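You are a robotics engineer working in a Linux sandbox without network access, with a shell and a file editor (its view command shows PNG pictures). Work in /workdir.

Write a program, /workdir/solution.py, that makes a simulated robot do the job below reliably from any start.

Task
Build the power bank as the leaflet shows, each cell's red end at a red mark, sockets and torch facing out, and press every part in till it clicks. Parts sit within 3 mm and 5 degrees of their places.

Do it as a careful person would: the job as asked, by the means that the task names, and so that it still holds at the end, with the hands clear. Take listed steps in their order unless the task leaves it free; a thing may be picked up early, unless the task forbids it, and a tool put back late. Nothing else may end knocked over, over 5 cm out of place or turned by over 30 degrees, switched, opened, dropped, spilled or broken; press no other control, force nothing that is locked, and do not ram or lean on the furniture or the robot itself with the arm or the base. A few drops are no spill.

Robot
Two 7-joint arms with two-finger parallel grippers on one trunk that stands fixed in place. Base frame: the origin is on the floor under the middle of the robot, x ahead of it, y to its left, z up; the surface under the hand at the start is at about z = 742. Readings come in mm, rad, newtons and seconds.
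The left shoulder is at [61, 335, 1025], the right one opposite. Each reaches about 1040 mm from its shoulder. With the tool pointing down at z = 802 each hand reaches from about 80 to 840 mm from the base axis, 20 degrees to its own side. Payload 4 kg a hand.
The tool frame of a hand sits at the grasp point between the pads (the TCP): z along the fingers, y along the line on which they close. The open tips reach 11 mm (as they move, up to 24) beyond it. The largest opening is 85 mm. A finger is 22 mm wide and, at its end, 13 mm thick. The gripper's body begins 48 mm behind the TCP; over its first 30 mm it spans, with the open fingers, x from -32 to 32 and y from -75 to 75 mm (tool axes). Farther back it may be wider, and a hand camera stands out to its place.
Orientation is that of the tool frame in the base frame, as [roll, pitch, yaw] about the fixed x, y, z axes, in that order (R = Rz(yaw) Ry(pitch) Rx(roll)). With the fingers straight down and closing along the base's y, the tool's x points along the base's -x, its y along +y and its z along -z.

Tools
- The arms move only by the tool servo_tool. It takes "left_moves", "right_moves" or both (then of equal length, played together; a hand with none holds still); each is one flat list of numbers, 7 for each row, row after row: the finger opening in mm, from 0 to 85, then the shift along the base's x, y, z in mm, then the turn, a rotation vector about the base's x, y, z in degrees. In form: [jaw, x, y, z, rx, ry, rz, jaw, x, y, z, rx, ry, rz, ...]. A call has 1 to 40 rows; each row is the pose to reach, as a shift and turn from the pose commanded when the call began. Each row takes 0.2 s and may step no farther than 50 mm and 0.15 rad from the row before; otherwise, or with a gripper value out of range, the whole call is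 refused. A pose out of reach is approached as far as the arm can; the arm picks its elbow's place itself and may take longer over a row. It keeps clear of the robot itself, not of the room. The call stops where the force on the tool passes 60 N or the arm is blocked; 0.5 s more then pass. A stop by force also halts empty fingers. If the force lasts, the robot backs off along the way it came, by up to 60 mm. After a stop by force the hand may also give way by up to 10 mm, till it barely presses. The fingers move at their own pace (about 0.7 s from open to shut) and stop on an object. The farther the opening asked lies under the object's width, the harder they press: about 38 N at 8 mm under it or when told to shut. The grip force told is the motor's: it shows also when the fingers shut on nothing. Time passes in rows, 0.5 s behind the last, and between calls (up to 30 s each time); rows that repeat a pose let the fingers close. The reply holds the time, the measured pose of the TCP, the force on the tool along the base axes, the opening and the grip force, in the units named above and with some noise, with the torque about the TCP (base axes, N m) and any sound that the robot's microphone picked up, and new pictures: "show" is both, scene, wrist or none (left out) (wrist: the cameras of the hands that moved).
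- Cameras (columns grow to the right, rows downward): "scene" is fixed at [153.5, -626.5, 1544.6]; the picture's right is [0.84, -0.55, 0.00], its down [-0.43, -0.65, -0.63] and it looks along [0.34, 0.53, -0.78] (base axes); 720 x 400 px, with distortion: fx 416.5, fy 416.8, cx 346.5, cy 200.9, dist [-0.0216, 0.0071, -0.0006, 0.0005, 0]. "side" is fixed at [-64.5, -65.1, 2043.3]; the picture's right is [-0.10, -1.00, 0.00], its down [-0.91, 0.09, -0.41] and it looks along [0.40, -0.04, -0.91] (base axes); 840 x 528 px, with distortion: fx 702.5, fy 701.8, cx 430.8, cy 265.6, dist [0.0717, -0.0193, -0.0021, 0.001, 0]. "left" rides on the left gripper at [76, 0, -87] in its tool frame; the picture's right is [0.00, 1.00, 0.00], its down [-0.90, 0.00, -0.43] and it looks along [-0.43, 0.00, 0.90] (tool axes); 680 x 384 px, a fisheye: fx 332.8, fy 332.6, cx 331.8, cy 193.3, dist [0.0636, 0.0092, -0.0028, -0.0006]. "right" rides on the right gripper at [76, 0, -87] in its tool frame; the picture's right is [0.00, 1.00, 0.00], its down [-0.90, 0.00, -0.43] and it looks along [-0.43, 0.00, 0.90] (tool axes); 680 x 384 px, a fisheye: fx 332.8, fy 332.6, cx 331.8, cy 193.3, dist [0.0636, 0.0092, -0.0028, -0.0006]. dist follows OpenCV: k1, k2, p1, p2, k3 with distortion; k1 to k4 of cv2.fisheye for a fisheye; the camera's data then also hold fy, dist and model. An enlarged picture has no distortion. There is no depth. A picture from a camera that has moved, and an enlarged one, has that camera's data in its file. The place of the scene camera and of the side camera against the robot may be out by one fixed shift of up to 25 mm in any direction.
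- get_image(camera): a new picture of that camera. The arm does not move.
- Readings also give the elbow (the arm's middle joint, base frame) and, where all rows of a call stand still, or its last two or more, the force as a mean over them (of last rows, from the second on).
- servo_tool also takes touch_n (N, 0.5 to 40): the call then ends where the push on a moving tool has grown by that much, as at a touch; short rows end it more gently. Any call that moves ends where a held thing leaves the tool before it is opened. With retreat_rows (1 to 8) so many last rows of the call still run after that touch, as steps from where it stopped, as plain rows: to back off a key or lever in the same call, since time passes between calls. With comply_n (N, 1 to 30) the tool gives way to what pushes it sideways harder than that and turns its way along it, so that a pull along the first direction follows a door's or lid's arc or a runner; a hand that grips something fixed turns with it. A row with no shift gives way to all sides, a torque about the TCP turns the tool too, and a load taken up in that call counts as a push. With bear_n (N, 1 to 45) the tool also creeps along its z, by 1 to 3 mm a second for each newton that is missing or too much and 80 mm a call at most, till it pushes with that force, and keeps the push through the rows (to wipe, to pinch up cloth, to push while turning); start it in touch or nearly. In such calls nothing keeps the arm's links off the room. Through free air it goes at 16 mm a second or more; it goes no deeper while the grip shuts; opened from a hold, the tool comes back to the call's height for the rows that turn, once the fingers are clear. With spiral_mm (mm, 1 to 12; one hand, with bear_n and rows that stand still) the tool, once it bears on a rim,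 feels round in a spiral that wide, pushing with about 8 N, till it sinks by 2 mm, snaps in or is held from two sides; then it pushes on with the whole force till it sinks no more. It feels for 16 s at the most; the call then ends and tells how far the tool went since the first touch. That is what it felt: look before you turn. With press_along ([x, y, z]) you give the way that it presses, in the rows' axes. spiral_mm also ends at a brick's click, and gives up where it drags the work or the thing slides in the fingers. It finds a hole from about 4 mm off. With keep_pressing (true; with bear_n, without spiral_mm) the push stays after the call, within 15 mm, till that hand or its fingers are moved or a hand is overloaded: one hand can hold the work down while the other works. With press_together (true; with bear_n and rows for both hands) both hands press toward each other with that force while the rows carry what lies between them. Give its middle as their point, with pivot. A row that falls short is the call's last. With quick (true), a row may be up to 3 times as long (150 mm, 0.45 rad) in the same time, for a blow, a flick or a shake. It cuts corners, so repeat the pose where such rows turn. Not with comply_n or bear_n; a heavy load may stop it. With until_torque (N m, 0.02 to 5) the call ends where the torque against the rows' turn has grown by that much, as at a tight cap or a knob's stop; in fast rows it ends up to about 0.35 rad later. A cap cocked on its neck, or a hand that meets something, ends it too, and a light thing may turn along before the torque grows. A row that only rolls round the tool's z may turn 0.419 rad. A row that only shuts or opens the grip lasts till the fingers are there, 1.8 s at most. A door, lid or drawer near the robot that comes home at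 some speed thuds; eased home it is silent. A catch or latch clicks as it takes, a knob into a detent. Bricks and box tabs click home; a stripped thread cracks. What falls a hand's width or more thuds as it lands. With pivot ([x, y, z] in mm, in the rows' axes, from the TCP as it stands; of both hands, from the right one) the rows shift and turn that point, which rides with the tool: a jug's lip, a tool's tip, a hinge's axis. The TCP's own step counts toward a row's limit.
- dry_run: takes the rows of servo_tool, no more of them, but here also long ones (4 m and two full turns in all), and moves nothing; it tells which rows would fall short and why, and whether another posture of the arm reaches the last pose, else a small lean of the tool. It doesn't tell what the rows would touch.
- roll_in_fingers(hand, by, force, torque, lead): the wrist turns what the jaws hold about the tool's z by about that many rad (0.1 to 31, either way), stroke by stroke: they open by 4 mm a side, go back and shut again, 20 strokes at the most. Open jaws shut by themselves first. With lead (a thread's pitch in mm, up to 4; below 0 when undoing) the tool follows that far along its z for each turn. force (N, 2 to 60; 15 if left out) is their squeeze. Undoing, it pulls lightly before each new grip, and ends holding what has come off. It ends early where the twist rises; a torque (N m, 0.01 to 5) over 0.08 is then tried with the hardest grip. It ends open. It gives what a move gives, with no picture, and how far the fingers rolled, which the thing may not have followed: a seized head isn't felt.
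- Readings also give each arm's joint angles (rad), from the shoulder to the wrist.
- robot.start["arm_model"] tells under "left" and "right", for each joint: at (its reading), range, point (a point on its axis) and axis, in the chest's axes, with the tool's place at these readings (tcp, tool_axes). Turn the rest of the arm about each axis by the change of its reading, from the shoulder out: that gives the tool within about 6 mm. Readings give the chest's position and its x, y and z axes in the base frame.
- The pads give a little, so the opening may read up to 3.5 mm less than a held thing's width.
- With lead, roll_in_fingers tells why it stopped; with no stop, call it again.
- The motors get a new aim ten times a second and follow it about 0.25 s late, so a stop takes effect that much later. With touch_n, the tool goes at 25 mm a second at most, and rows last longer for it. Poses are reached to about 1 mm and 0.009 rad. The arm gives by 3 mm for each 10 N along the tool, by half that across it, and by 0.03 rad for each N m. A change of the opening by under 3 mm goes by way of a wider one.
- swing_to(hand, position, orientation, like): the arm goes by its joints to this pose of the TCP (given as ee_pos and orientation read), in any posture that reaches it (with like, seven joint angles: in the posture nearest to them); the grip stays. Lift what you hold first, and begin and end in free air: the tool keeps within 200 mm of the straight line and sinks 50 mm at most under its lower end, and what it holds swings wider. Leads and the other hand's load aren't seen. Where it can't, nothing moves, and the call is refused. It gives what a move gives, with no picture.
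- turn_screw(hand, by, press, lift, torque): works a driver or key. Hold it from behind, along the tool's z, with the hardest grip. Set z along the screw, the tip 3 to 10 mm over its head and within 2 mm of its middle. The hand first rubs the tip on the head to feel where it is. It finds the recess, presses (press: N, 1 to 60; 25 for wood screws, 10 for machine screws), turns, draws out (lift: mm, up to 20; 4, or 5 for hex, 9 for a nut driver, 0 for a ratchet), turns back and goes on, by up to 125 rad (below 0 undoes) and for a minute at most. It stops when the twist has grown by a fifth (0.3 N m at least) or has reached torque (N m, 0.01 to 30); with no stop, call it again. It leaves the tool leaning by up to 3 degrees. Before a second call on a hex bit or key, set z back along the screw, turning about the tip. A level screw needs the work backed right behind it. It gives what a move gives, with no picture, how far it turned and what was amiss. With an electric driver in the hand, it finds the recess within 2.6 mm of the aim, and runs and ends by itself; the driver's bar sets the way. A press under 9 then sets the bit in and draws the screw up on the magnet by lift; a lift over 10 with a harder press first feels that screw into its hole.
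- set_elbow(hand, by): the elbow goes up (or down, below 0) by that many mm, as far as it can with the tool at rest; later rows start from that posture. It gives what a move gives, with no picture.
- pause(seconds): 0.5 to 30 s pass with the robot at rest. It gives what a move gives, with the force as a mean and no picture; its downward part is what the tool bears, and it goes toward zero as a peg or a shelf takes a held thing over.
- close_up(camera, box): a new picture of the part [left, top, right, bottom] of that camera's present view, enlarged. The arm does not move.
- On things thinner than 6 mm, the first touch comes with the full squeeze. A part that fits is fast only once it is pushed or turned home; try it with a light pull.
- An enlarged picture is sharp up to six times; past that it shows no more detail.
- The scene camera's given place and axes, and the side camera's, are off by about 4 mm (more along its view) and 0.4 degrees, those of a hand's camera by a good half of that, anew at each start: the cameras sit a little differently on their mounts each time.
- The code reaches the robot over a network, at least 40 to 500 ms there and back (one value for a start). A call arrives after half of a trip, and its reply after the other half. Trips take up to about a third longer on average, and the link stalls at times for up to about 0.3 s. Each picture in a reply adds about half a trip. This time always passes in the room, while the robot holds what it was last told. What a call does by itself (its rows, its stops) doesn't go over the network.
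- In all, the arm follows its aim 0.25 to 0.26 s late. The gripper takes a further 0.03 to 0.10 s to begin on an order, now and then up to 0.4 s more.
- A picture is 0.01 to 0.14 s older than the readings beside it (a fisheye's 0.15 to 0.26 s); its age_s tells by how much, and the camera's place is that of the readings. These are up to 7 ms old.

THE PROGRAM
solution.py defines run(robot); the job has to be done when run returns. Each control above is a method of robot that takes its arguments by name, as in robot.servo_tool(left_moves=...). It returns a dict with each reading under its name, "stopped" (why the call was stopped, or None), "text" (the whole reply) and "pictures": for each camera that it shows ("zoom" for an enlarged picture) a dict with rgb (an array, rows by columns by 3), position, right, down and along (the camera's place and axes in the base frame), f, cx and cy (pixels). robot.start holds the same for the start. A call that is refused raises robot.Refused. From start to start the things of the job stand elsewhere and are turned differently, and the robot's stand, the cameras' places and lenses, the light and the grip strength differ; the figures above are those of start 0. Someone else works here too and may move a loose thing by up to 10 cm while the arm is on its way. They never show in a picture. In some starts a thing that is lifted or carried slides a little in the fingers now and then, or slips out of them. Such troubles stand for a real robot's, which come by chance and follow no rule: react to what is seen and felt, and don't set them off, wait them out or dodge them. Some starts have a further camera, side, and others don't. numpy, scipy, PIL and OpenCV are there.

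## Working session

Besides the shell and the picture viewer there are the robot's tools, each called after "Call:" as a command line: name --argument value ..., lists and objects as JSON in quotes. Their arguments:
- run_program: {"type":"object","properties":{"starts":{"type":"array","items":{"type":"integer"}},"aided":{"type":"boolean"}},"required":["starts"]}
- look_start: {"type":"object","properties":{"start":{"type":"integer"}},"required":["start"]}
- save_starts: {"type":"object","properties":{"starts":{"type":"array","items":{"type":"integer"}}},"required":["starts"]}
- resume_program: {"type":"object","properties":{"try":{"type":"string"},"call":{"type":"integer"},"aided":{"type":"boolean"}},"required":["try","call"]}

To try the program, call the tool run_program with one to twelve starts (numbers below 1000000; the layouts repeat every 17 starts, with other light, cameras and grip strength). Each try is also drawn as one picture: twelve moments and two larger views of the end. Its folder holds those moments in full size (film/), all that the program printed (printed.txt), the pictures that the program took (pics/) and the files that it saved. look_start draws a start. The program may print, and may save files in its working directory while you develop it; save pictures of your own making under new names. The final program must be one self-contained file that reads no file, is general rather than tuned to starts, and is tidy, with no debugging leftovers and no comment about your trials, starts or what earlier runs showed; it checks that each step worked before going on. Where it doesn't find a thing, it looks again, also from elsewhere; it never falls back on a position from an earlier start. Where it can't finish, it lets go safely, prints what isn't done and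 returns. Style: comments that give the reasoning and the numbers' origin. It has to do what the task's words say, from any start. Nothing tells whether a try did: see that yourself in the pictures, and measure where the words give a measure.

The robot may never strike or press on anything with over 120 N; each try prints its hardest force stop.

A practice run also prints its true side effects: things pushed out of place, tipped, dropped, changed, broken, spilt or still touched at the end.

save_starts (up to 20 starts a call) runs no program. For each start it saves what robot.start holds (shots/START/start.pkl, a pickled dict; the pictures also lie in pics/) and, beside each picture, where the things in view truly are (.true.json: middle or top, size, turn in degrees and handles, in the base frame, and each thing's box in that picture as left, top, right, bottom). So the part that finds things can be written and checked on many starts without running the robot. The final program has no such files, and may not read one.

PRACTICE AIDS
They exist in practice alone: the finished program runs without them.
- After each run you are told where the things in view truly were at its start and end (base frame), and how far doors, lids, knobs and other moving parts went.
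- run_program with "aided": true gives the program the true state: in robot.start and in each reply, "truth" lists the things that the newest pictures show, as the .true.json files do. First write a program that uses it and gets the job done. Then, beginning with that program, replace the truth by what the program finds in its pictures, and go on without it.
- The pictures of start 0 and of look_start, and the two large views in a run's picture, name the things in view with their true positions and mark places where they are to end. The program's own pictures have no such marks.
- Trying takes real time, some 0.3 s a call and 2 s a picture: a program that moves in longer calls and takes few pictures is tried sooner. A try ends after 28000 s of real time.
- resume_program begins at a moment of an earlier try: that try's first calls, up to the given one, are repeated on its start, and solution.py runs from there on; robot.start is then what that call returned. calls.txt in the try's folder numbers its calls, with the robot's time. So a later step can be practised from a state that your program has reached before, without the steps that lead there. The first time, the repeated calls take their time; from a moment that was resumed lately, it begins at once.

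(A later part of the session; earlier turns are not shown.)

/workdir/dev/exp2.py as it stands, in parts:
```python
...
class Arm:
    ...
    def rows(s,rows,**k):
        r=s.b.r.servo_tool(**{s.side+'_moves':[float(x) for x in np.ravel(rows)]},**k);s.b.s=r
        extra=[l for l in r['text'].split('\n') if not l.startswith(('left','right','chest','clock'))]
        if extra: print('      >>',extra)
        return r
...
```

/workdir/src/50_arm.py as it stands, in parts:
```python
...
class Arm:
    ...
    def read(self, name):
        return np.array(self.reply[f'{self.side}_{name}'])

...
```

Call:
run_program --starts '[228,229,232,233,234,235]'

```text
start 228: the program ran to its end; ended at 1152 s after 651 calls; force stops 0; side effects: none; picture: runs/031_start228/film.png
truly, at the start (base frame, mm): blue bottom shell middle [320.0, -58.0, 751.0], turned -94.0 degrees; green cell middle [253.0, 221.0, 751.0], turned -48.0 degrees; green cell middle [393.0, 235.0, 755.0], turned 86.0 degrees; green cell middle [443.0, 232.0, 755.0], turned 86.0 degrees; green cell middle [461.0, 188.0, 755.0], turned -7.0 degrees; grey cell deck middle [405.0, -165.0, 756.0], turned 85.0 degrees; green cell middle [225.0, -58.0, 751.0], turned 134.0 degrees; green cell middle [371.0, 165.0, 757.0], turned -52.0 degrees; green cell middle [334.0, 64.0, 751.0], turned 0.0 degrees; green cell middle [519.0, 84.0, 751.0], turned -170.0 degrees; white board deck middle [521.0, -76.0, 751.0], turned -97.0 degrees; green charger board middle [378.0, -305.0, 747.0], turned -154.0 degrees; black socket block middle [302.0, -428.0, 745.0], turned 116.0 degrees; yellow torch middle [392.0, -43.0, 748.0], turned 104.0 degrees; charge display middle [315.0, -218.0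, 747.0], turned 157.0 degrees; blue top shell middle [505.0, -298.0, 752.0], turned -95.0 degrees
truly, at the end (base frame, mm): blue bottom shell middle [313.0, -60.0, 751.0], turned -92.0 degrees; green cell middle [323.0, -96.0, 776.0], turned -93.0 degrees; green cell middle [323.0, -96.0, 754.0], turned -93.0 degrees; green cell middle [326.0, -25.0, 776.0], turned -91.0 degrees; green cell middle [301.0, -95.0, 776.0], turned -91.0 degrees; grey cell deck middle [313.0, -60.0, 768.0], turned -92.0 degrees; green cell middle [303.0, -24.0, 776.0], turned -92.0 degrees; green cell middle [301.0, -95.0, 754.0], turned -92.0 degrees; green cell middle [326.0, -25.0, 754.0], turned -93.0 degrees; green cell middle [303.0, -24.0, 754.0], turned -92.0 degrees; white board deck middle [421.0, -85.0, 754.0], turned -114.0 degrees; green charger board middle [378.0, -305.0, 747.0], turned -154.0 degrees; black socket block middle [302.0, -428.0, 745.0], turned 116.0 degrees; yellow torch middle [400.0, -42.0, 748.0], turned 102.0 degrees; charge display middle [315.0, -218.0, 747.0], turned 157.0 degrees; blue top shell middle [505.0, -298.0, 752.0], turned -95.0 degrees
Again, as the cell was dropped for practice
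Again, as the grey deck was dropped for practice
Again, as the white deck was dropped for practice
Stopped, as no white deck is to be seen. Not put in: white deck, board, socket block, torch, display, top shell, button

start 229: the program ran to its end; ended at 1749 s after 891 calls; force stops 0; side effects: pb lid is still touched; picture: runs/031_start229/film.png
truly, at the start (base frame, mm): blue bottom shell middle [260.0, 45.0, 751.0], turned -100.0 degrees; green cell middle [234.0, 424.0, 749.0], turned 72.0 degrees; green cell middle [312.0, 302.0, 755.0], turned 85.0 degrees; green cell middle [380.0, 421.0, 749.0], turned -7.0 degrees; green cell middle [546.0, 410.0, 750.0], turned 54.0 degrees; grey cell deck middle [396.0, 50.0, 756.0], turned -97.0 degrees; green cell middle [255.0, 217.0, 755.0], turned -95.0 degrees; green cell middle [304.0, 212.0, 755.0], turned -95.0 degrees; green cell middle [356.0, 240.0, 757.0], turned 122.0 degrees; green cell middle [536.0, 227.0, 751.0], turned -125.0 degrees; white board deck middle [520.0, 76.0, 751.0], turned -94.0 degrees; green charger board middle [264.0, -115.0, 747.0], turned -30.0 degrees; black socket block middle [276.0, -218.0, 747.0], turned -81.0 degrees; yellow torch middle [432.0, -73.0, 748.0], turned -120.0 degrees; charge display middle [385.0, -148.0, 747.0], turned 162.0 degrees; blue top shell middle [507.0, -146.0, 752.0], turned -91.0 degrees
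truly, at the end (base frame, mm): blue bottom shell middle [254.0, 45.0, 751.0], turned -98.0 degrees; green cell middle [260.0, 8.0, 776.0], turned -98.0 degrees; green cell middle [238.0, 11.0, 754.0], turned -98.0 degrees; green cell middle [238.0, 11.0, 776.0], turned -98.0 degrees; grey cell deck middle [254.0, 45.0, 768.0], turned -98.0 degrees; green cell middle [270.0, 78.0, 776.0], turned -98.0 degrees; green cell middle [248.0, 81.0, 754.0], turned -98.0 degrees; green cell middle [270.0, 78.0, 754.0], turned -98.0 degrees; green cell middle [248.0, 81.0, 776.0], turned -98.0 degrees; white board deck middle [254.0, 45.0, 786.0], turned -98.0 degrees; green charger board middle [254.0, 45.0, 794.0], turned -98.0 degrees; black socket block middle [262.0, 103.0, 794.0], turned -98.0 degrees; yellow torch middle [246.0, -15.0, 795.0], turned -99.0 degrees; charge display middle [252.0, 27.0, 799.0], turned -98.0 degrees; blue top shell middle [176.0, 51.0, 746.0], turned -97.0 degrees; orange button middle [354.0, -187.0, 747.0], turned 89.0 degrees
Again, as the grey deck was dropped for practice
Again, as the cell was dropped for practice
Again, as the white deck was dropped for practice
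Again, as the top shell was dropped for practice
Again, as the fingers met something beside the top shell
Again, as the fingers met something beside the top shell
Again, as the fingers met something beside the top shell
Again, as the fingers met something beside the top shell
Again, as the fingers met something beside the top shell
Again, as the fingers met something beside the top shell
Again, as the fingers met something beside the top shell
Again, as the fingers met something beside the top shell
Again, as the fingers met something beside the top shell
Again, as the fingers met something beside the top shell
Again, as the fingers met something beside the top shell
Stopped, as the top shell could not be put in. Not put in: top shell, button

start 232: the program ran to its end; ended at 1713 s after 989 calls; force stops 0; side effects: none; picture: runs/031_start232/film.png
truly, at the start (base frame, mm): blue bottom shell middle [392.0, 18.0, 751.0], turned 159.0 degrees; green cell middle [353.0, 315.0, 755.0], turned -15.0 degrees; green cell middle [428.0, 267.0, 755.0], turned 87.0 degrees; green cell middle [496.0, 274.0, 757.0], turned 120.0 degrees; green cell middle [625.0, 149.0, 751.0], turned -154.0 degrees; grey cell deck middle [510.0, -10.0, 756.0], turned -90.0 degrees; green cell middle [343.0, 163.0, 755.0], turned -133.0 degrees; green cell middle [415.0, 188.0, 758.0], turned -110.0 degrees; green cell middle [474.0, 175.0, 755.0], turned -93.0 degrees; green cell middle [585.0, 123.0, 751.0], turned 110.0 degrees; white board deck middle [620.0, -116.0, 751.0], turned 96.0 degrees; green charger board middle [370.0, -116.0, 747.0], turned -90.0 degrees; black socket block middle [656.0, 49.0, 747.0], turned 63.0 degrees; yellow torch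 middle [376.0, -287.0, 748.0], turned 86.0 degrees; charge display middle [353.0, -427.0, 745.0], turned -67.0 degrees; blue top shell middle [458.0, -282.0, 752.0], turned 68.0 degrees
truly, at the end (base frame, mm): blue bottom shell middle [372.0, 7.0, 751.0], turned 158.0 degrees; green cell middle [335.0, 10.0, 776.0], turned 159.0 degrees; green cell middle [343.0, 30.0, 754.0], turned 158.0 degrees; green cell middle [409.0, 4.0, 776.0], turned 158.0 degrees; green cell middle [401.0, -16.0, 776.0], turned 158.0 degrees; grey cell deck middle [372.0, 7.0, 768.0], turned 158.0 degrees; green cell middle [409.0, 4.0, 754.0], turned 158.0 degrees; green cell middle [401.0, -17.0, 754.0], turned 158.0 degrees; green cell middle [335.0, 10.0, 754.0], turned 158.0 degrees; green cell middle [343.0, 30.0, 776.0], turned 158.0 degrees; white board deck middle [372.0, 7.0, 786.0], turned 159.0 degrees; green charger board middle [372.0, 7.0, 794.0], turned 158.0 degrees; black socket block middle [427.0, -15.0, 794.0], turned 158.0 degrees; yellow torch middle [316.0, 29.0, 795.0], turned 158.0 degrees; charge display middle [355.0, 14.0, 799.0], turned 158.0 degrees; blue top shell middle [335.0, -58.0, 750.0], turned 152.0 degrees
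Again, as the views of the bottom shell disagree
Again, as the cell was dropped for practice
Again, as the grey deck was dropped for practice
Again, as the white deck was dropped for practice
Again, as the part slipped out of the fingers
Again, as the part slipped out of the fingers
Again, as the top shell was dropped for practice
Again, as the top shell is not where it was
Again, as the top shell is not where it was
Again, as the top shell is not where it was
Again, as the top shell is not where it was
Again, as the top shell is not where it was
Again, as the top shell is not where it was
Again, as the top shell is not where it was
Again, as the top shell is not where it was
Again, as the top shell is not where it was
Again, as the top shell is not where it was
Again, as the top shell is not where it was
Stopped, as the top shell could not be put in. Not put in: top shell, button

start 233: the program ran to its end; ended at 2978 s after 1707 calls; force stops 0; side effects: none; picture: runs/031_start233/film.png
truly, at the start (base frame, mm): blue bottom shell middle [406.0, 22.0, 751.0], turned -75.0 degrees; green cell middle [397.0, 347.0, 755.0], turned 96.0 degrees; green cell middle [424.0, 363.0, 755.0], turned 85.0 degrees; green cell middle [473.0, 358.0, 755.0], turned 84.0 degrees; green cell middle [603.0, 252.0, 751.0], turned -88.0 degrees; grey cell deck middle [518.0, 72.0, 756.0], turned -98.0 degrees; green cell middle [375.0, 140.0, 751.0], turned -18.0 degrees; green cell middle [437.0, 230.0, 755.0], turned 78.0 degrees; green cell middle [465.0, 269.0, 755.0], turned -96.0 degrees; green cell middle [587.0, 215.0, 751.0], turned 108.0 degrees; white board deck middle [634.0, 81.0, 751.0], turned -104.0 degrees; green charger board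 middle [562.0, -312.0, 747.0], turned -64.0 degrees; black socket block middle [443.0, -111.0, 747.0], turned 173.0 degrees; yellow torch middle [373.0, -184.0, 748.0], turned -64.0 degrees; charge display middle [389.0, -233.0, 747.0], turned -10.0 degrees; blue top shell middle [591.0, -179.0, 752.0], turned -54.0 degrees
truly, at the end (base frame, mm): blue bottom shell middle [414.0, 22.0, 751.0], turned -72.0 degrees; green cell middle [436.0, -8.0, 776.0], turned -72.0 degrees; green cell middle [415.0, -15.0, 776.0], turned -72.0 degrees; green cell middle [414.0, 60.0, 754.0], turned -72.0 degrees; green cell middle [393.0, 53.0, 776.0], turned -73.0 degrees; grey cell deck middle [414.0, 22.0, 768.0], turned -72.0 degrees; green cell middle [393.0, 53.0, 754.0], turned -72.0 degrees; green cell middle [415.0, -15.0, 754.0], turned -72.0 degrees; green cell middle [436.0, -8.0, 754.0], turned -73.0 degrees; green cell middle [414.0, 60.0, 776.0], turned -71.0 degrees; white board deck middle [414.0, 22.0, 786.0], turned -72.0 degrees; green charger board middle [414.0, 22.0, 794.0], turned -72.0 degrees; black socket block middle [396.0, 79.0, 794.0], turned -72.0 degrees; yellow torch middle [433.0, -35.0, 795.0], turned -72.0 degrees; charge display middle [420.0, 5.0, 799.0], turned -72.0 degrees; blue top shell middle [502.0, 71.0, 751.0], turned -72.0 degrees
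Again, as the cell was dropped for practice
Again, as the grey deck was dropped for practice
Again, as the white deck was dropped for practice
Again, as the top shell was dropped for practice
Again, as something is in the way of the top shell
Again, as the top shell does not go in
Again, as the top shell does not go in
Again, as the top shell does not go in
Again, as the top shell does not go in
Again, as the top shell does not go in
Again, as something is in the way of the top shell
Again, as the top shell does not go in
Again, as the top shell does not go in
Again, as the top shell does not go in
Again, as the top shell does not go in
Stopped, as the top shell could not be put in. Not put in: top shell, button

start 234: the program ran to its end; ended at 1588 s after 861 calls; force stops 0; side effects: none; picture: runs/031_start234/film.png
truly, at the start (base frame, mm): blue bottom shell middle [324.0, -35.0, 751.0], turned 10.0 degrees; green cell middle [347.0, 275.0, 755.0], turned -85.0 degrees; green cell middle [397.0, 279.0, 755.0], turned 95.0 degrees; green cell middle [458.0, 284.0, 758.0], turned 26.0 degrees; green cell middle [606.0, 149.0, 751.0], turned -104.0 degrees; grey cell deck middle [445.0, -17.0, 756.0], turned -89.0 degrees; green cell middle [291.0, 186.0, 751.0], turned 90.0 degrees; green cell middle [384.0, 156.0, 755.0], turned 95.0 degrees; green cell middle [501.0, 215.0, 758.0], turned -16.0 degrees; green cell middle [513.0, 98.0, 751.0], turned 155.0 degrees; white board deck middle [595.0, 12.0, 751.0], turned -91.0 degrees; green charger board middle [482.0, -245.0, 747.0], turned 178.0 degrees; black socket block middle [371.0, -319.0, 747.0], turned -137.0 degrees; yellow torch middle [317.0, -138.0, 748.0], turned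 55.0 degrees; charge display middle [383.0, -372.0, 746.0], turned 136.0 degrees; blue top shell middle [541.0, -163.0, 752.0], turned -172.0 degrees
truly, at the end (base frame, mm): blue bottom shell middle [325.0, -44.0, 751.0], turned 9.0 degrees; green cell middle [358.0, -28.0, 754.0], turned 10.0 degrees; green cell middle [288.0, -39.0, 776.0], turned 9.0 degrees; green cell middle [292.0, -61.0, 776.0], turned 9.0 degrees; green cell middle [358.0, -28.0, 776.0], turned 8.0 degrees; grey cell deck middle [325.0, -44.0, 768.0], turned 9.0 degrees; green cell middle [362.0, -50.0, 754.0], turned 9.0 degrees; green cell middle [288.0, -39.0, 754.0], turned 9.0 degrees; green cell middle [362.0, -50.0, 776.0], turned 9.0 degrees; green cell middle [292.0, -61.0, 754.0], turned 9.0 degrees; white board deck middle [325.0, -44.0, 786.0], turned 9.0 degrees; green charger board middle [325.0, -44.0, 794.0], turned 9.0 degrees; black socket block middle [267.0, -54.0, 794.0], turned 10.0 degrees; yellow torch middle [384.0, -35.0, 795.0], turned 10.0 degrees; charge display middle [343.0, -41.0, 799.0], turned 9.0 degrees; blue top shell middle [325.0, -44.0, 799.0], turned 9.0 degrees
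Again, as the cell was dropped for practice
Again, as the grey deck is not where it was
Again, as the grey deck was dropped for practice
Again, as the white deck was dropped for practice
Again, as the top shell was dropped for practice
The power bank is built.

start 235: the program ran to its end; ended at 1398 s after 803 calls; force stops 0; side effects: none; picture: runs/031_start235/film.png
truly, at the start (base frame, mm): blue bottom shell middle [397.0, -96.0, 751.0], turned -95.0 degrees; green cell middle [334.0, 234.0, 753.0], turned 164.0 degrees; green cell middle [466.0, 323.0, 749.0], turned 6.0 degrees; green cell middle [480.0, 210.0, 755.0], turned 90.0 degrees; green cell middle [552.0, 265.0, 754.0], turned -136.0 degrees; grey cell deck middle [664.0, 135.0, 756.0], turned -104.0 degrees; green cell middle [346.0, 134.0, 754.0], turned 57.0 degrees; green cell middle [430.0, 120.0, 755.0], turned -90.0 degrees; green cell middle [480.0, 120.0, 755.0], turned -90.0 degrees; green cell middle [597.0, 59.0, 751.0], turned 52.0 degrees; white board deck middle [635.0, -67.0, 751.0], turned -88.0 degrees; green charger board middle [597.0, -392.0, 747.0], turned 156.0 degrees; black socket block middle [439.0, 11.0, 747.0], turned -64.0 degrees; yellow torch middle [558.0, -122.0, 748.0], turned 170.0 degrees; charge display middle [553.0, -322.0, 747.0], turned 20.0 degrees; blue top shell middle [417.0, -268.0, 752.0], turned 177.0 degrees
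truly, at the end (base frame, mm): blue bottom shell middle [390.0, -96.0, 751.0], turned -95.0 degrees; green cell middle [398.0, -132.0, 776.0], turned -96.0 degrees; green cell middle [376.0, -130.0, 776.0], turned -95.0 degrees; green cell middle [382.0, -60.0, 776.0], turned -95.0 degrees; green cell middle [404.0, -62.0, 776.0], turned -95.0 degrees; grey cell deck middle [390.0, -96.0, 768.0], turned -95.0 degrees; green cell middle [376.0, -130.0, 754.0], turned -95.0 degrees; green cell middle [404.0, -62.0, 754.0], turned -96.0 degrees; green cell middle [382.0, -60.0, 754.0], turned -95.0 degrees; green cell middle [398.0, -132.0, 754.0], turned -96.0 degrees; white board deck middle [390.0, -96.0, 786.0], turned -95.0 degrees; green charger board middle [390.0, -96.0, 794.0], turned -95.0 degrees; black socket block middle [395.0, -37.0, 794.0], turned -95.0 degrees; yellow torch middle [385.0, -156.0, 795.0], turned -96.0 degrees; charge display middle [389.0, -114.0, 799.0], turned -95.0 degrees; blue top shell middle [390.0, -96.0, 799.0], turned -95.0 degrees
Again, as the cell was dropped for practice
Again, as the grey deck was dropped for practice
Again, as the white deck was dropped for practice
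Again, as the top shell was dropped for practice
The power bank is built.
```

```bash
cd /workdir && for s in 228 229 232 233; do echo == $s; grep "DROP" runs/031_start$s/trace.txt; done; ls runs/031_start228/film | tail -4; n=$(grep -n "DROP white" runs/031_start228/trace.txt | head -1 | cut -d: -f1); sed -n "$n,$((n+40))p" runs/031_start228/trace.txt | cut -c1-200
```

```text
== 228
[282 505] DROP cell 11.931917380914896 [-0.  0.  0.]
[321 571] DROP grey deck 10.495711587907719 [-10.21   7.94   1.43]
[536 948] DROP white deck 15.312322574541637 [11.05 12.16 -0.18]
== 229
[299 599] DROP grey deck 15.41165603399197 [-0. -0.  0.]
[446 894] DROP cell 18.062236735236333 [-0. -0.  0.]
[484 964] DROP white deck 11.21982549784454 [-0. -0. -0.]
[687 1355] DROP top shell 10.60776772353601 [ 0.77 -5.66 -7.52]
== 232
[267 488] DROP cell 18.49921891239598 [ 0. -0. -0.]
[331 594] DROP grey deck 12.296842732586164 [0. 0. 0.]
[525 950] DROP white deck 15.1523412983029 [ 8.56  1.27 -5.82]
[785 1402] DROP top shell 15.001027999639579 [ 6.17  9.31 -2.77]
== 233
[254 446] DROP cell 11.566848355539983 [0. 0. 0.]
[295 511] DROP grey deck 13.571297561127256 [ 0. -0.  0.]
[508 896] DROP white deck 10.490170741564508 [ 7.98  0.65 -2.71]
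[729 1287] DROP top shell 17.675615361152577 [ -2.39 -12.93  -4.96]
08_728s.png
09_854s.png
10_1000s.png
11_1152s.png
[536 948] DROP white deck 15.312322574541637 [11.05 12.16 -0.18]
[537 949]    grip 65 65.2 F [-0.1  0.5  0.1]
[537 949] TROUBLE in install the white deck was dropped for practice
[537 949] recover
[543 956]    fit stack m0.87 e0.89 [313.25 -59.11 741.61] y-91.8 t0.0 d [-0.7  -0.29 -0.09] [-0.    0.01  0.  ] pic [543]
[545 958]   scan - [] + []
[548 974]    tidy 1 [ 31.  34. -41.  91.  24.  64.  69.] [ 41.  30. -25.  91.  14.  61.  78.] [ 264.  213. 1378.]
[551 976]    fit stack m0.90 e0.93 [312.88 -59.95 742.04] y-91.7 t0.0 d [ 0.85 -0.34  0.34] [-0.02 -0.01  0.02] pic [551]
[553 977]   scan - [] + []
[557 992]    fit stack m0.89 e0.93 [313.82 -59.51 741.9 ] y-91.7 t0.0 d [-0.47  0.92  0.2 ] [ 0.01 -0.01  0.08] pic [557]
[559 993]   scan - [] + []
[559 993] ===== white deck (0, 0, 34) try 1 fast 9 9
[559 993] pick
[559 993] find
[561 1001]    tidy 1 [  59.   29.   35.   84.  -17.   72. -112.] [  53.   28.   26.   84.  -12.   71. -116.] [ 174.  155. 1389.]
[564 1004]   scan - [] + []
[567 1008]   scan - [] + []
[570 1012]   scan - [] + []
[573 1015]   scan - [] + []
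[577 1022]   scan - [] + []
[581 1027]   scan - [] + []
[584 1031]   scan - [] + []
[588 1036]   scan - [] + []
[593 1045]   scan - [] + []
[596 1051]   scan - [] + []
[599 1057]   scan - [] + []
[602 1061]   scan - [] + []
[606 1069]   scan - [] + []
[610 1077]   scan - [] + []
[613 1083]   scan - [] + []
[617 1091]   scan - [] + []
[622 1100]   scan - [] + []
[628 1110]    fit torch m0.13 e0.37 [400.75 -39.56 741.56] y-78.0 t0.1 d [-1.    0.83 -0.14] [  0.06   0.02 -17.99] pic [628]
[628 1110]    fit torch m0.61 e0.63 [400.76 -39.93 741.5 ] y101.7 t0.2 d [ 0.68 -0.65 -0.2 ] [ -0.07  -0.21 -18.35] pic [628]
[628 1110]   scan - ['torch'] + [('torch', '[400.76 -39.93 741.5 ] y101.7 t0.2')]
[631 1114]   scan - [] + []
[634 1118]   scan - [] + []
[639 1127]   scan - [] + []
[641 1134]    tidy 1 [ 41.  29.  35.  84. -17.  72. -94.] [ 35.  28.  24.  84. -12.  71. -99.] [ 221. -199. 1389.]
[644 1137]   scan - [] + []
[647 1144]   scan - [] + []
```

View /workdir/runs/031_start228/film.png

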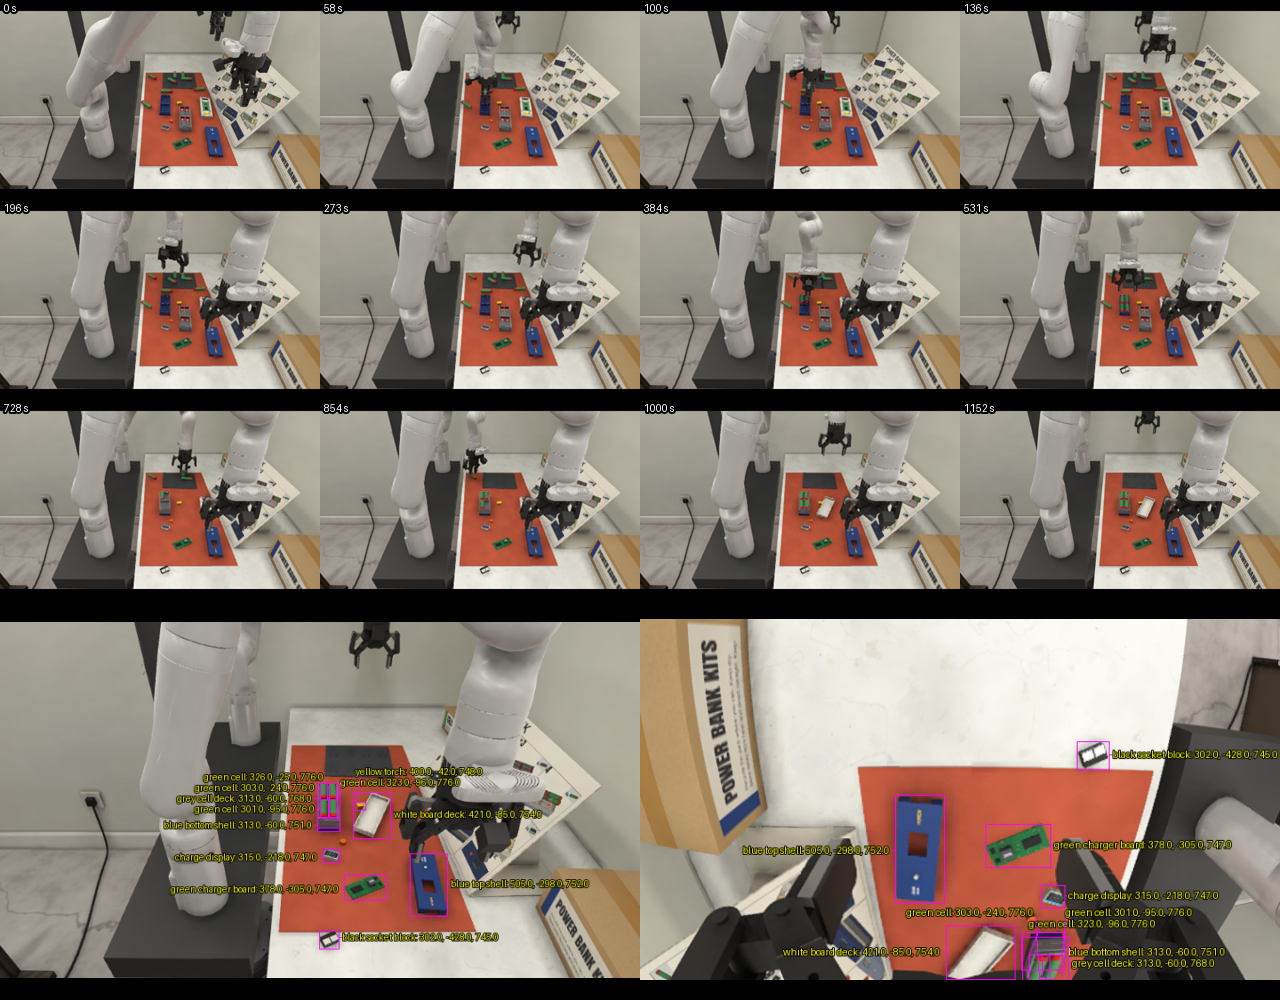

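```bash
cd /workdir && python3 - <<'E'
import cv2,numpy as np
ims=[cv2.imread(f'runs/031_start{s}/film.png')[615:] for s in (229,232,233)]
cv2.imwrite('tmp/a.png',np.vstack(ims))
E
n=$(grep -n "DROP top" runs/031_start233/trace.txt | head -1 | cut -d: -f1); sed -n "$n,$((n+100))p" runs/031_start233/trace.txt | cut -c1-180
```

```text
[729 1287] DROP top shell 17.675615361152577 [ -2.39 -12.93  -4.96]
[730 1288]    grip 65 65.2 F [0.2 0.4 0.8]
[730 1288] TROUBLE in install the top shell was dropped for practice
[730 1288] recover
[736 1294]    fit stack m0.78 e0.85 [403.39  15.41 740.99] y-71.5 t0.0 d [ 0.54  0.31 -0.61] [ 0.   -0.02  0.2 ] pic [736]
[740 1301]    fit top shell m0.71 e0.73 [324.27 -15.82 742.67] y-56.2 t1.0 d [3.   0.71 1.07] [ 0.29  0.95 -0.22] pic [740]
[740 1301]    fit top shell m0.64 e0.73 [324.26 -15.84 742.62] y123.8 t1.0 d [-3.01 -0.69  1.02] [-0.3  -0.91 -0.2 ] pic [740]
[740 1301]   scan - [] + [('top shell', '[324.27 -15.82 742.67] y-56.2 t1.0')]
[740 1301] ===== top shell (0, 0, 48) try 1 fast 14 14
[740 1301] pick
[740 1301]   plan right [ 1.  0. 12.  6.  0.  0.  0.  0.] [324.27 -15.82 742.67] y-56.2 t1.0 ov 0.0 tool [  1.   0. 251.]
[744 1306]    fit top shell m0.58 e0.58 [324.93 -15.02 744.15] y-56.8 t1.9 d [-0.33  1.    1.47] [-0.17  0.92 -0.54] pic [744]
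[744 1306]   plan right [ 1.  0. 12.  6.  0.  0.  0.  0.] [324.93 -15.02 744.15] y-56.8 t1.9 ov 0.0 tool [  2.   1. 251.]
[746 1311]    feel 5 free tool-goal [-0.26  0.06 -0.34] z 798.3 F [ 1.  -0.2 -0.1]
[746 1311]    settle 1.2 n 0 [-0.26  0.06 -0.34] [ 0.11 -0.26 -0.07]
[749 1313]    fit top shell m0.57 e0.59 [324.61 -14.81 744.15] y-56.8 t2.2 d [-0.35 -0.15 -0.01] [-0.07  0.36 -0.04] pic [749]
[749 1313]    fit top shell m0.55 e0.58 [324.66 -15.1  744.23] y-56.8 t2.4 d [ 0.26 -0.11  0.09] [-0.9  -0.05  0.02] pic [749, 744]
[749 1313]    settle 1 n 0 [-0.82 -0.12 -0.22] [ 0.38 -1.24 -0.09]
[750 1316]    feel 4 free tool-goal [ 0.42 -0.38 -1.25] z 769.6 F [-0.2  0.5 -0.3]
[751 1317]    grip 0 51.5 F [ 0.6  0.3 -0.1]
[752 1319] carry
[752 1319]    to [503.11   6.64 803.38] y108.5 t0.0 risk [3.6 2.4 1.6 1.1 1.  1.  1.  0.9 0.7 0.6]
[756 1331]    fit stack m0.75 e0.82 [402.8   15.93 740.22] y-71.7 t0.0 d [-0.68 -0.4  -1.38] [-0.03 -0.   -0.22] pic [756]
[758 1332]    fit top shell m0.62 e0.64 [509.04 -11.17 778.06] y-71.3 t0.3 d [-3.03 -0.02 -0.29] [ 0.   -0.2   0.02] pic [758]
[758 1332]   seated [397.11  33.2  814.73] y108.3 t0.2 load [-18.27  -0.02  25.07] y180.0 t0.2
[758 1332] place
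[758 1332]    to [397.11  33.2  836.73] y108.3 t0.2 risk [0.6 0.6 0.7 0.8 0.9 1.  1.  1.  1.  1. ]
[760 1339]    feel 5 touch tool-goal [0.19 0.   4.27] z 828.0 F [ 0.  -0.2  1.5]
[760 1339] TROUBLE in place something is in the way of the top shell
[760 1339] recover
[760 1339] set_aside
[760 1339]    to [480.31  89.26 798.73] y108.3 t0.2 risk [1.  1.  1.  1.  1.  0.9 0.8 0.7 0.6 0.5]
[762 1349]    feel 3 touch tool-goal [ 0.09  0.04 11.57] z 770.3 F [-0.8 -0.2  1.2]
[762 1349] let_go
[763 1350]    grip 58 59.2 F [ 0.3 -0.5 -0.3]
[769 1358]    fit stack m0.78 e0.85 [403.48  15.51 741.2 ] y-71.5 t0.0 d [ 0.62  0.51 -0.4 ] [ 0.   -0.01  0.17] pic [769]
[771 1359]   scan - [] + []
[771 1359] ===== top shell (0, 0, 48) try 2 fast 14 14
[771 1359] pick
[771 1359]   plan right [  0. 180.   0.   6.   0.   0.   0.   0.] [486.18  72.05 745.17] y-71.7 t0.2 ov 0.0 tool [ 0. -0. 64.]
[774 1371]    tidy 1 [  62.   52.   31.   63.  -25.   71. -105.] [  52.   50.    8.   63.   -6.   67. -116.] [ 223.  -35. 1280.]
[777 1373]    fit top shell m0.62 e0.64 [487.54  68.74 744.38] y-71.7 t1.9 d [ 3.57  0.26 -0.79] [ 0.01  1.96 -0.03] pic [777]
[777 1373]   plan right [  0. 180.   0.   6.   0.   0.   0.   0.] [487.54  68.74 744.38] y-71.7 t1.9 ov 0.0 tool [ 2.  0. 65.]
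[779 1378]    feel 5 free tool-goal [-0.39 -0.24 -0.89] z 797.6 F [ 0.4  0.3 -0.7]
[779 1378]    settle 1.2 n 0 [-0.39 -0.24 -0.89] [-0.08 -0.26  0.03]
[782 1380]    fit top shell m0.64 e0.68 [487.69  68.33 744.  ] y-71.7 t2.5 d [ 0.45  0.01 -0.37] [-0.1   0.56  0.04] pic [782]
[782 1380]    fit top shell m0.68 e0.72 [487.62  68.66 744.04] y-71.7 t2.6 d [-0.34  0.04  0.03] [ 0.23  0.13 -0.01] pic [782, 777]
[782 1380]    settle 1 n 0 [-0.65  0.4   0.06] [-0.65 -0.37 -0.01]
[783 1383]    feel 4 free tool-goal [0.49 0.33 1.33] z 771.6 F [ 0.4 -0.7 -0.1]
[784 1384]    grip 0 51.4 F [ 0.4 -0.2  1.1]
[785 1386] carry
[785 1386]    to [490.    80.   807.97] y-72.0 t1.8 risk [0.5 0.5 0.5 0.5 0.5 0.5 0.4 0.4 0.4 0.4]
[786 1388]    to [477.79  82.51 805.26] y-71.5 t0.0 risk [0.4 0.4 0.5 0.5 0.5 0.5 0.5 0.5 0.5 0.5]
[789 1391]    fit stack m0.72 e0.78 [403.44  14.98 740.5 ] y-71.4 t0.0 d [ 0.48 -0.21 -1.1 ] [-0.03  0.01  0.1 ] pic [789]
[791 1393]    fit top shell m0.62 e0.67 [480.15  73.11 779.77] y-71.5 t0.2 d [0.11 0.05 0.11] [-0.09 -0.11  0.09] pic [791]
[791 1393]   seated [400.2   24.36 816.17] y-71.5 t0.1 load [ 9.97 -0.05 26.55] y-0.1 t0.1
[791 1393] place
[791 1393]    to [400.2   24.36 838.17] y-71.5 t0.1 risk [0.5 0.6 0.7 0.8 0.9 1.  1.  1.  1.  1. ]
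[793 1399]    feel 5 free tool-goal [-0.    0.64  0.93] z 826.1 F [-0.2  0.4  0.1]
[795 1402]    settle 0.7 n 2 [-0.6  -0.16  0.63] [ 0.02 -0.42  0.  ]
[796 1403]    feel 3 touch tool-goal [-0.3  -0.56  4.73] z 825.9 F [0.  0.4 1.3]
[826 1438]    settle 0.5 n 30 [1.6  0.94 3.93] [ 0.74 -0.6  -0.12]
[827 1441]    feel 9 touch tool-goal [ 1.9   0.74 13.63] z 821.3 F [-0.2 -1.   2.2]
[828 1444]    HEARD pop
[828 1444]    feel 15 touch tool-goal [ 1.7   1.54 16.73] z 821.4 F [-0.6 -1.   0.9]
[828 1444] TROUBLE in place the top shell does not go in
[828 1444] recover
[828 1444] set_aside
[828 1444]    to [482.77  81.38 800.17] y-71.5 t0.1 risk [1.  1.  1.  1.  0.9 0.9 0.8 0.7 0.6 0.5]
[830 1454]    feel 3 touch tool-goal [ 0.73 -0.08  7.73] z 767.9 F [-0.2  0.   0.5]
[830 1454] let_go
[831 1455]    grip 58 58.4 F [-0.4  0.2  0.5]
[838 1464]    fit stack m0.91 e0.95 [404.81  15.75 741.25] y-71.5 t0.0 d [-0.29  1.55 -0.35] [-0.  -0.  -0.1] pic [838]
[840 1466]   scan - [] + []
[840 1466] ===== top shell (0, 0, 48) try 3 fast 13 14
[840 1466] reseat
[843 1477]    tidy 1 [ 23.  38. -36.  91.  25.  60.  42.] [ 35.  34. -16.  91.  11.  56.  54.] [ 302. -238. 1359.]
[846 1479]    fit stack m0.80 e0.89 [404.15  16.54 740.95] y-71.5 t0.0 d [-0.96 -0.37 -0.65] [-0.    0.    0.03] pic [846]
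[848 1486]    feel 4 free tool-goal [-0.15 -1.24  0.4 ] z 782.8 F [-0.5  0.5  0.7]
[851 1489]    settle 0.6 n 3 [-0.05  0.26 -0.3 ] [-0.13 -0.14 -0.11]
[852 1491]    grip 0 51.3 F [ 0.3  0.3 -1.1]
[853 1492]    go right [-0.65  0.46 -0.3 ] [ 37.  43. -14.  96.  14.  43.  51.] F [ 0.5  0.3 -5.2]
[854 1494]    feel 3 free tool-goal [-0.75  0.16  0.  ] z 787.4 F [-0.8  0.3 -5.5]
[859 1500]    settle 0.5 n 5 [ 0.25 -0.44 -0.1 ] [-0.21 -0.29 -0.11]
[860 1504]    feel 9 touch tool-goal [ 0.35 -0.14  8.3 ] z 782.2 F [-0.3  0.2 -4.6]
[861 1506]    feel 15 touch tool-goal [ 0.05  0.26 11.3 ] z 782.2 F [-0.4 -0.2 -5. ]
[862 1510]    feel 22 touch tool-goal [ 0.05 -0.54 14.8 ] z 782.2 F [-1.9 -0.7 -2.3]
[863 1511]    grip 63 63.6 F [0.2 0.9 0.2]
[864 1513] reseat
[868 1517]    fit stack m0.74 e0.83 [404.45  15.85 741.13] y-71.7 t0.0 d [ 0.75  0.06 -0.47] [-0.    0.01 -0.19] pic [868]
[870 1522]    feel 4 free tool-goal [-0.05 -0.05 -0.63] z 799.8 F [1.1 0.  0.1]
[870 1522]    settle 0.6 n 0 [-0.05 -0.05 -0.63] [0.04 0.23 0.37]
[871 1524]    grip 0 51.3 F [-0.4 -0.4 -0.3]
[872 1525]    go right [ 0.05  0.65 -0.63] [ 35.  41. -16.  95.  14.  46.  52.] F [ 0.1  0.5 -5.4]
[873 1527]    feel 3 free tool-goal [-0.05  0.45 -1.23] z 804.2 F [-0.1  0.2 -4.8]
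[875 1530]    settle 0.5 n 2 [-0.15  0.15 -0.43] [0.15 0.27 0.37]
[876 1533]    feel 9 touch tool-goal [ 0.55 -0.05  8.37] z 800.3 F [-1.   0.  -4.2]
[877 1536]    feel 15 touch tool-goal [ 0.25 -0.55 11.37] z 800.3 F [-0.4  0.1 -3.8]
[878 1539]    feel 22 touch tool-goal [ 0.15  0.25 14.87] z 800.3 F [ 1.4 -0.2 -2.8]
[879 1540]    grip 63 63.2 F [-0.4 -0.5  0.1]
[880 1542] press_home
```

View /workdir/tmp/a.png

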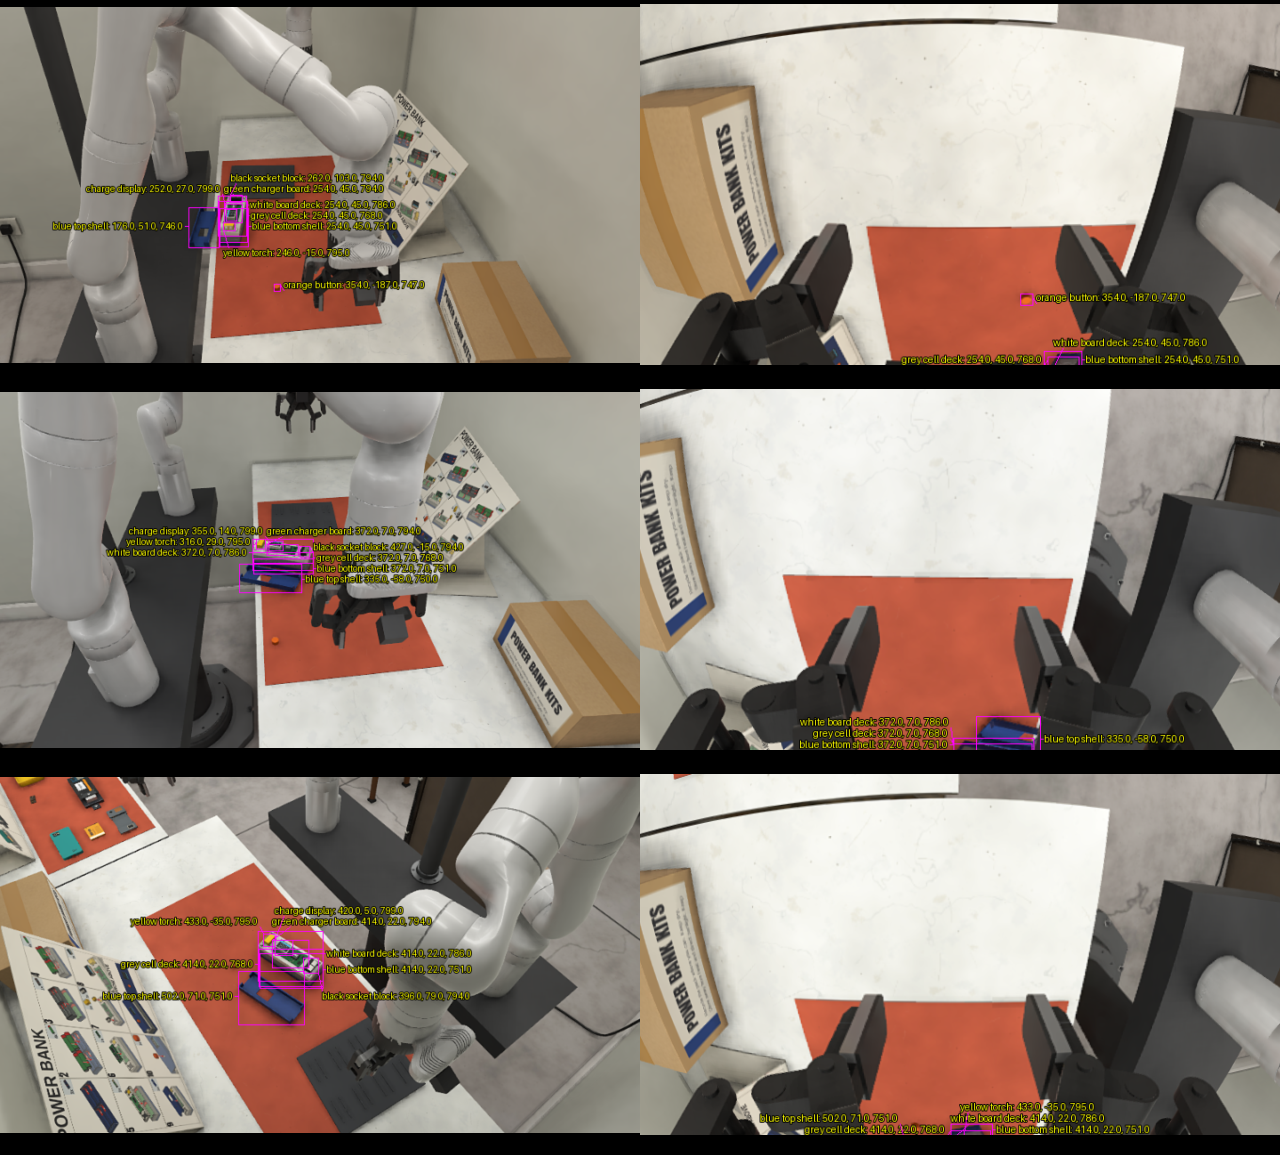

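```bash
cd /workdir && python3 - <<'E'
import glob,re,collections
n=0;rows=[]
for f in sorted(glob.glob('runs/*/trace.txt')):
    t=open(f).read()
    L=t.split('\n'); n+=1; kind=phase=None; t0=0
    for i,l in enumerate(L):
        m=re.match(r'\[(\d+) (\d+)\] (.*)',l)
        if not m: continue
        s=m[3]
        if s.startswith('====='): kind=s[6:].split('(')[0].strip()
        if s in('pick','carry','place','secure','set_aside','reseat','let_go'): phase=s
        if s.startswith('   grip 0'): t0=int(m[2])
        if 'TROUBLE' in s and ('slipped' in s or 'moved in' in s) and phase!='set_aside':
            rows.append((f.split('/')[1],kind,phase,int(m[2])-t0,s[11:50]))
print(n,len(rows))
print(collections.Counter((r[1],r[2]) for r in rows))
for r in rows:
    if r[1]!='cell' or r[2]!='carry': print(r)
E
ls runs | cut -d_ -f1 | uniq -c | tr '\n' ' '
```

```text
121 107
Counter({('cell', 'carry'): 50, ('display', 'carry'): 11, ('cell', 'place'): 9, ('cell', 'pick'): 6, ('button', 'place'): 6, ('board', 'carry'): 5, ('board', 'place'): 3, ('button', 'carry'): 2, ('board', 'pick'): 2, ('button', 'pick'): 2, ('socket block', 'place'): 2, ('grey deck', 'place'): 2, ('top shell', 'carry'): 2, ('display', 'pick'): 1, ('socket block', 'carry'): 1, ('white deck', 'place'): 1, ('display', 'place'): 1, ('grey deck', 'carry'): 1})
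('016_start0', 'display', 'carry', 8, 'carry the display has moved in the fing')
('016_start0', 'display', 'carry', 8, 'carry the display has moved in the fing')
('016_start0', 'display', 'carry', 8, 'carry the display has moved in the fing')
('016_start0', 'display', 'carry', 8, 'carry the display has moved in the fing')
('016_start0', 'display', 'carry', 8, 'carry the display has moved in the fing')
('016_start0', 'display', 'carry', 9, 'carry the display has moved in the fing')
('016_start0', 'display', 'carry', 8, 'carry the display has moved in the fing')
('016_start0', 'display', 'carry', 9, 'carry the display has moved in the fing')
('016_start105', 'button', 'carry', 9, 'carry the button has moved in the finge')
('017_start120', 'board', 'carry', 7, 'go the part slipped out of the fingers')
('017_start123', 'board', 'carry', 9, 'go the part slipped out of the fingers')
('017_start127', 'board', 'carry', 23, 'go the part slipped out of the fingers')
('017_start128', 'board', 'carry', 4, 'go the part slipped out of the fingers')
('017_start131', 'board', 'place', 28, 'settle the part slipped out of the fing')
('018_start105', 'display', 'pick', 8, 'go the part slipped out of the fingers')
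('018_start128', 'cell', 'pick', 5, 'go the part slipped out of the fingers')
('018_start133', 'board', 'pick', 6, 'go the part slipped out of the fingers')
('018_start135', 'button', 'pick', 5, 'go the part slipped out of the fingers')
('018_start139', 'board', 'pick', 4, 'go the part slipped out of the fingers')
('018_start139', 'button', 'pick', 11, 'go the part slipped out of the fingers')
('019_start142', 'cell', 'place', 20, 'go the part slipped out of the fingers')
('019_start142', 'socket block', 'carry', 10, 'go the part slipped out of the fingers')
('019_start142', 'socket block', 'place', 18, 'go the part slipped out of the fingers')
('019_start143', 'white deck', 'place', 16, 'go the part slipped out of the fingers')
('019_start144', 'cell', 'pick', 1, 'go the part slipped out of the fingers')
('019_start144', 'cell', 'place', 14, 'go the part slipped out of the fingers')
('019_start145', 'cell', 'place', 21, 'go the part slipped out of the fingers')
('019_start145', 'cell', 'place', 14, 'go the part slipped out of the fingers')
('019_start145', 'board', 'place', 20, 'go the part slipped out of the fingers')
('019_start145', 'display', 'place', 20, 'go the part slipped out of the fingers')
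('019_start145', 'button', 'place', 13, 'go the part slipped out of the fingers')
('019_start146', 'cell', 'pick', 1, 'go the part slipped out of the fingers')
('019_start146', 'cell', 'place', 24, 'go the part slipped out of the fingers')
('019_start147', 'cell', 'place', 17, 'go the part slipped out of the fingers')
('019_start147', 'button', 'carry', 11, 'go the part slipped out of the fingers')
('019_start147', 'button', 'place', 31, 'go the part slipped out of the fingers')
('019_start148', 'grey deck', 'carry', 5, 'go the part slipped out of the fingers')
('019_start148', 'button', 'place', 24, 'go the part slipped out of the fingers')
('019_start148', 'button', 'place', 15, 'go the part slipped out of the fingers')
('019_start151', 'button', 'place', 17, 'check_both the button has moved in the ')
('019_start151', 'button', 'place', 20, 'check_both the button has moved in the ')
('019_start152', 'cell', 'place', 31, 'go the part slipped out of the fingers')
('019_start152', 'grey deck', 'place', 33, 'go the part slipped out of the fingers')
('019_start152', 'cell', 'place', 17, 'go the part slipped out of the fingers')
('019_start152', 'board', 'place', 18, 'go the part slipped out of the fingers')
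('019_start152', 'socket block', 'place', 22, 'go the part slipped out of the fingers')
('019_start153', 'cell', 'place', 17, 'go the part slipped out of the fingers')
('022_start182', 'grey deck', 'place', 13, 'go the part slipped out of the fingers')
('022_start188', 'top shell', 'carry', 11, 'go the part slipped out of the fingers')
('025_start191', 'cell', 'pick', 2, 'go the part slipped out of the fingers')
('026_start193', 'cell', 'pick', 3, 'go the part slipped out of the fingers')
('027_start203', 'display', 'carry', 6, 'go the part slipped out of the fingers')
('028_start208', 'cell', 'pick', 2, 'go the part slipped out of the fingers')
('028_start208', 'top shell', 'carry', 7, 'go the part slipped out of the fingers')
('029_start231', 'display', 'carry', 7, 'go the part slipped out of the fingers')
('031_start232', 'board', 'carry', 8, 'go the part slipped out of the fingers')
('031_start232', 'display', 'carry', 15, 'go the part slipped out of the fingers')
      1 002       1 003       1 004       1 005       1 006       1 007       1 008       1 009       1 010       1 011       4 012      12 013       2 014       2 015       2 016      12 017      12 018      12 019      12 020       1 021      12 022       1 024       4 025       4 026      12 027      12 028      12 029       5 030       6 031 
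```

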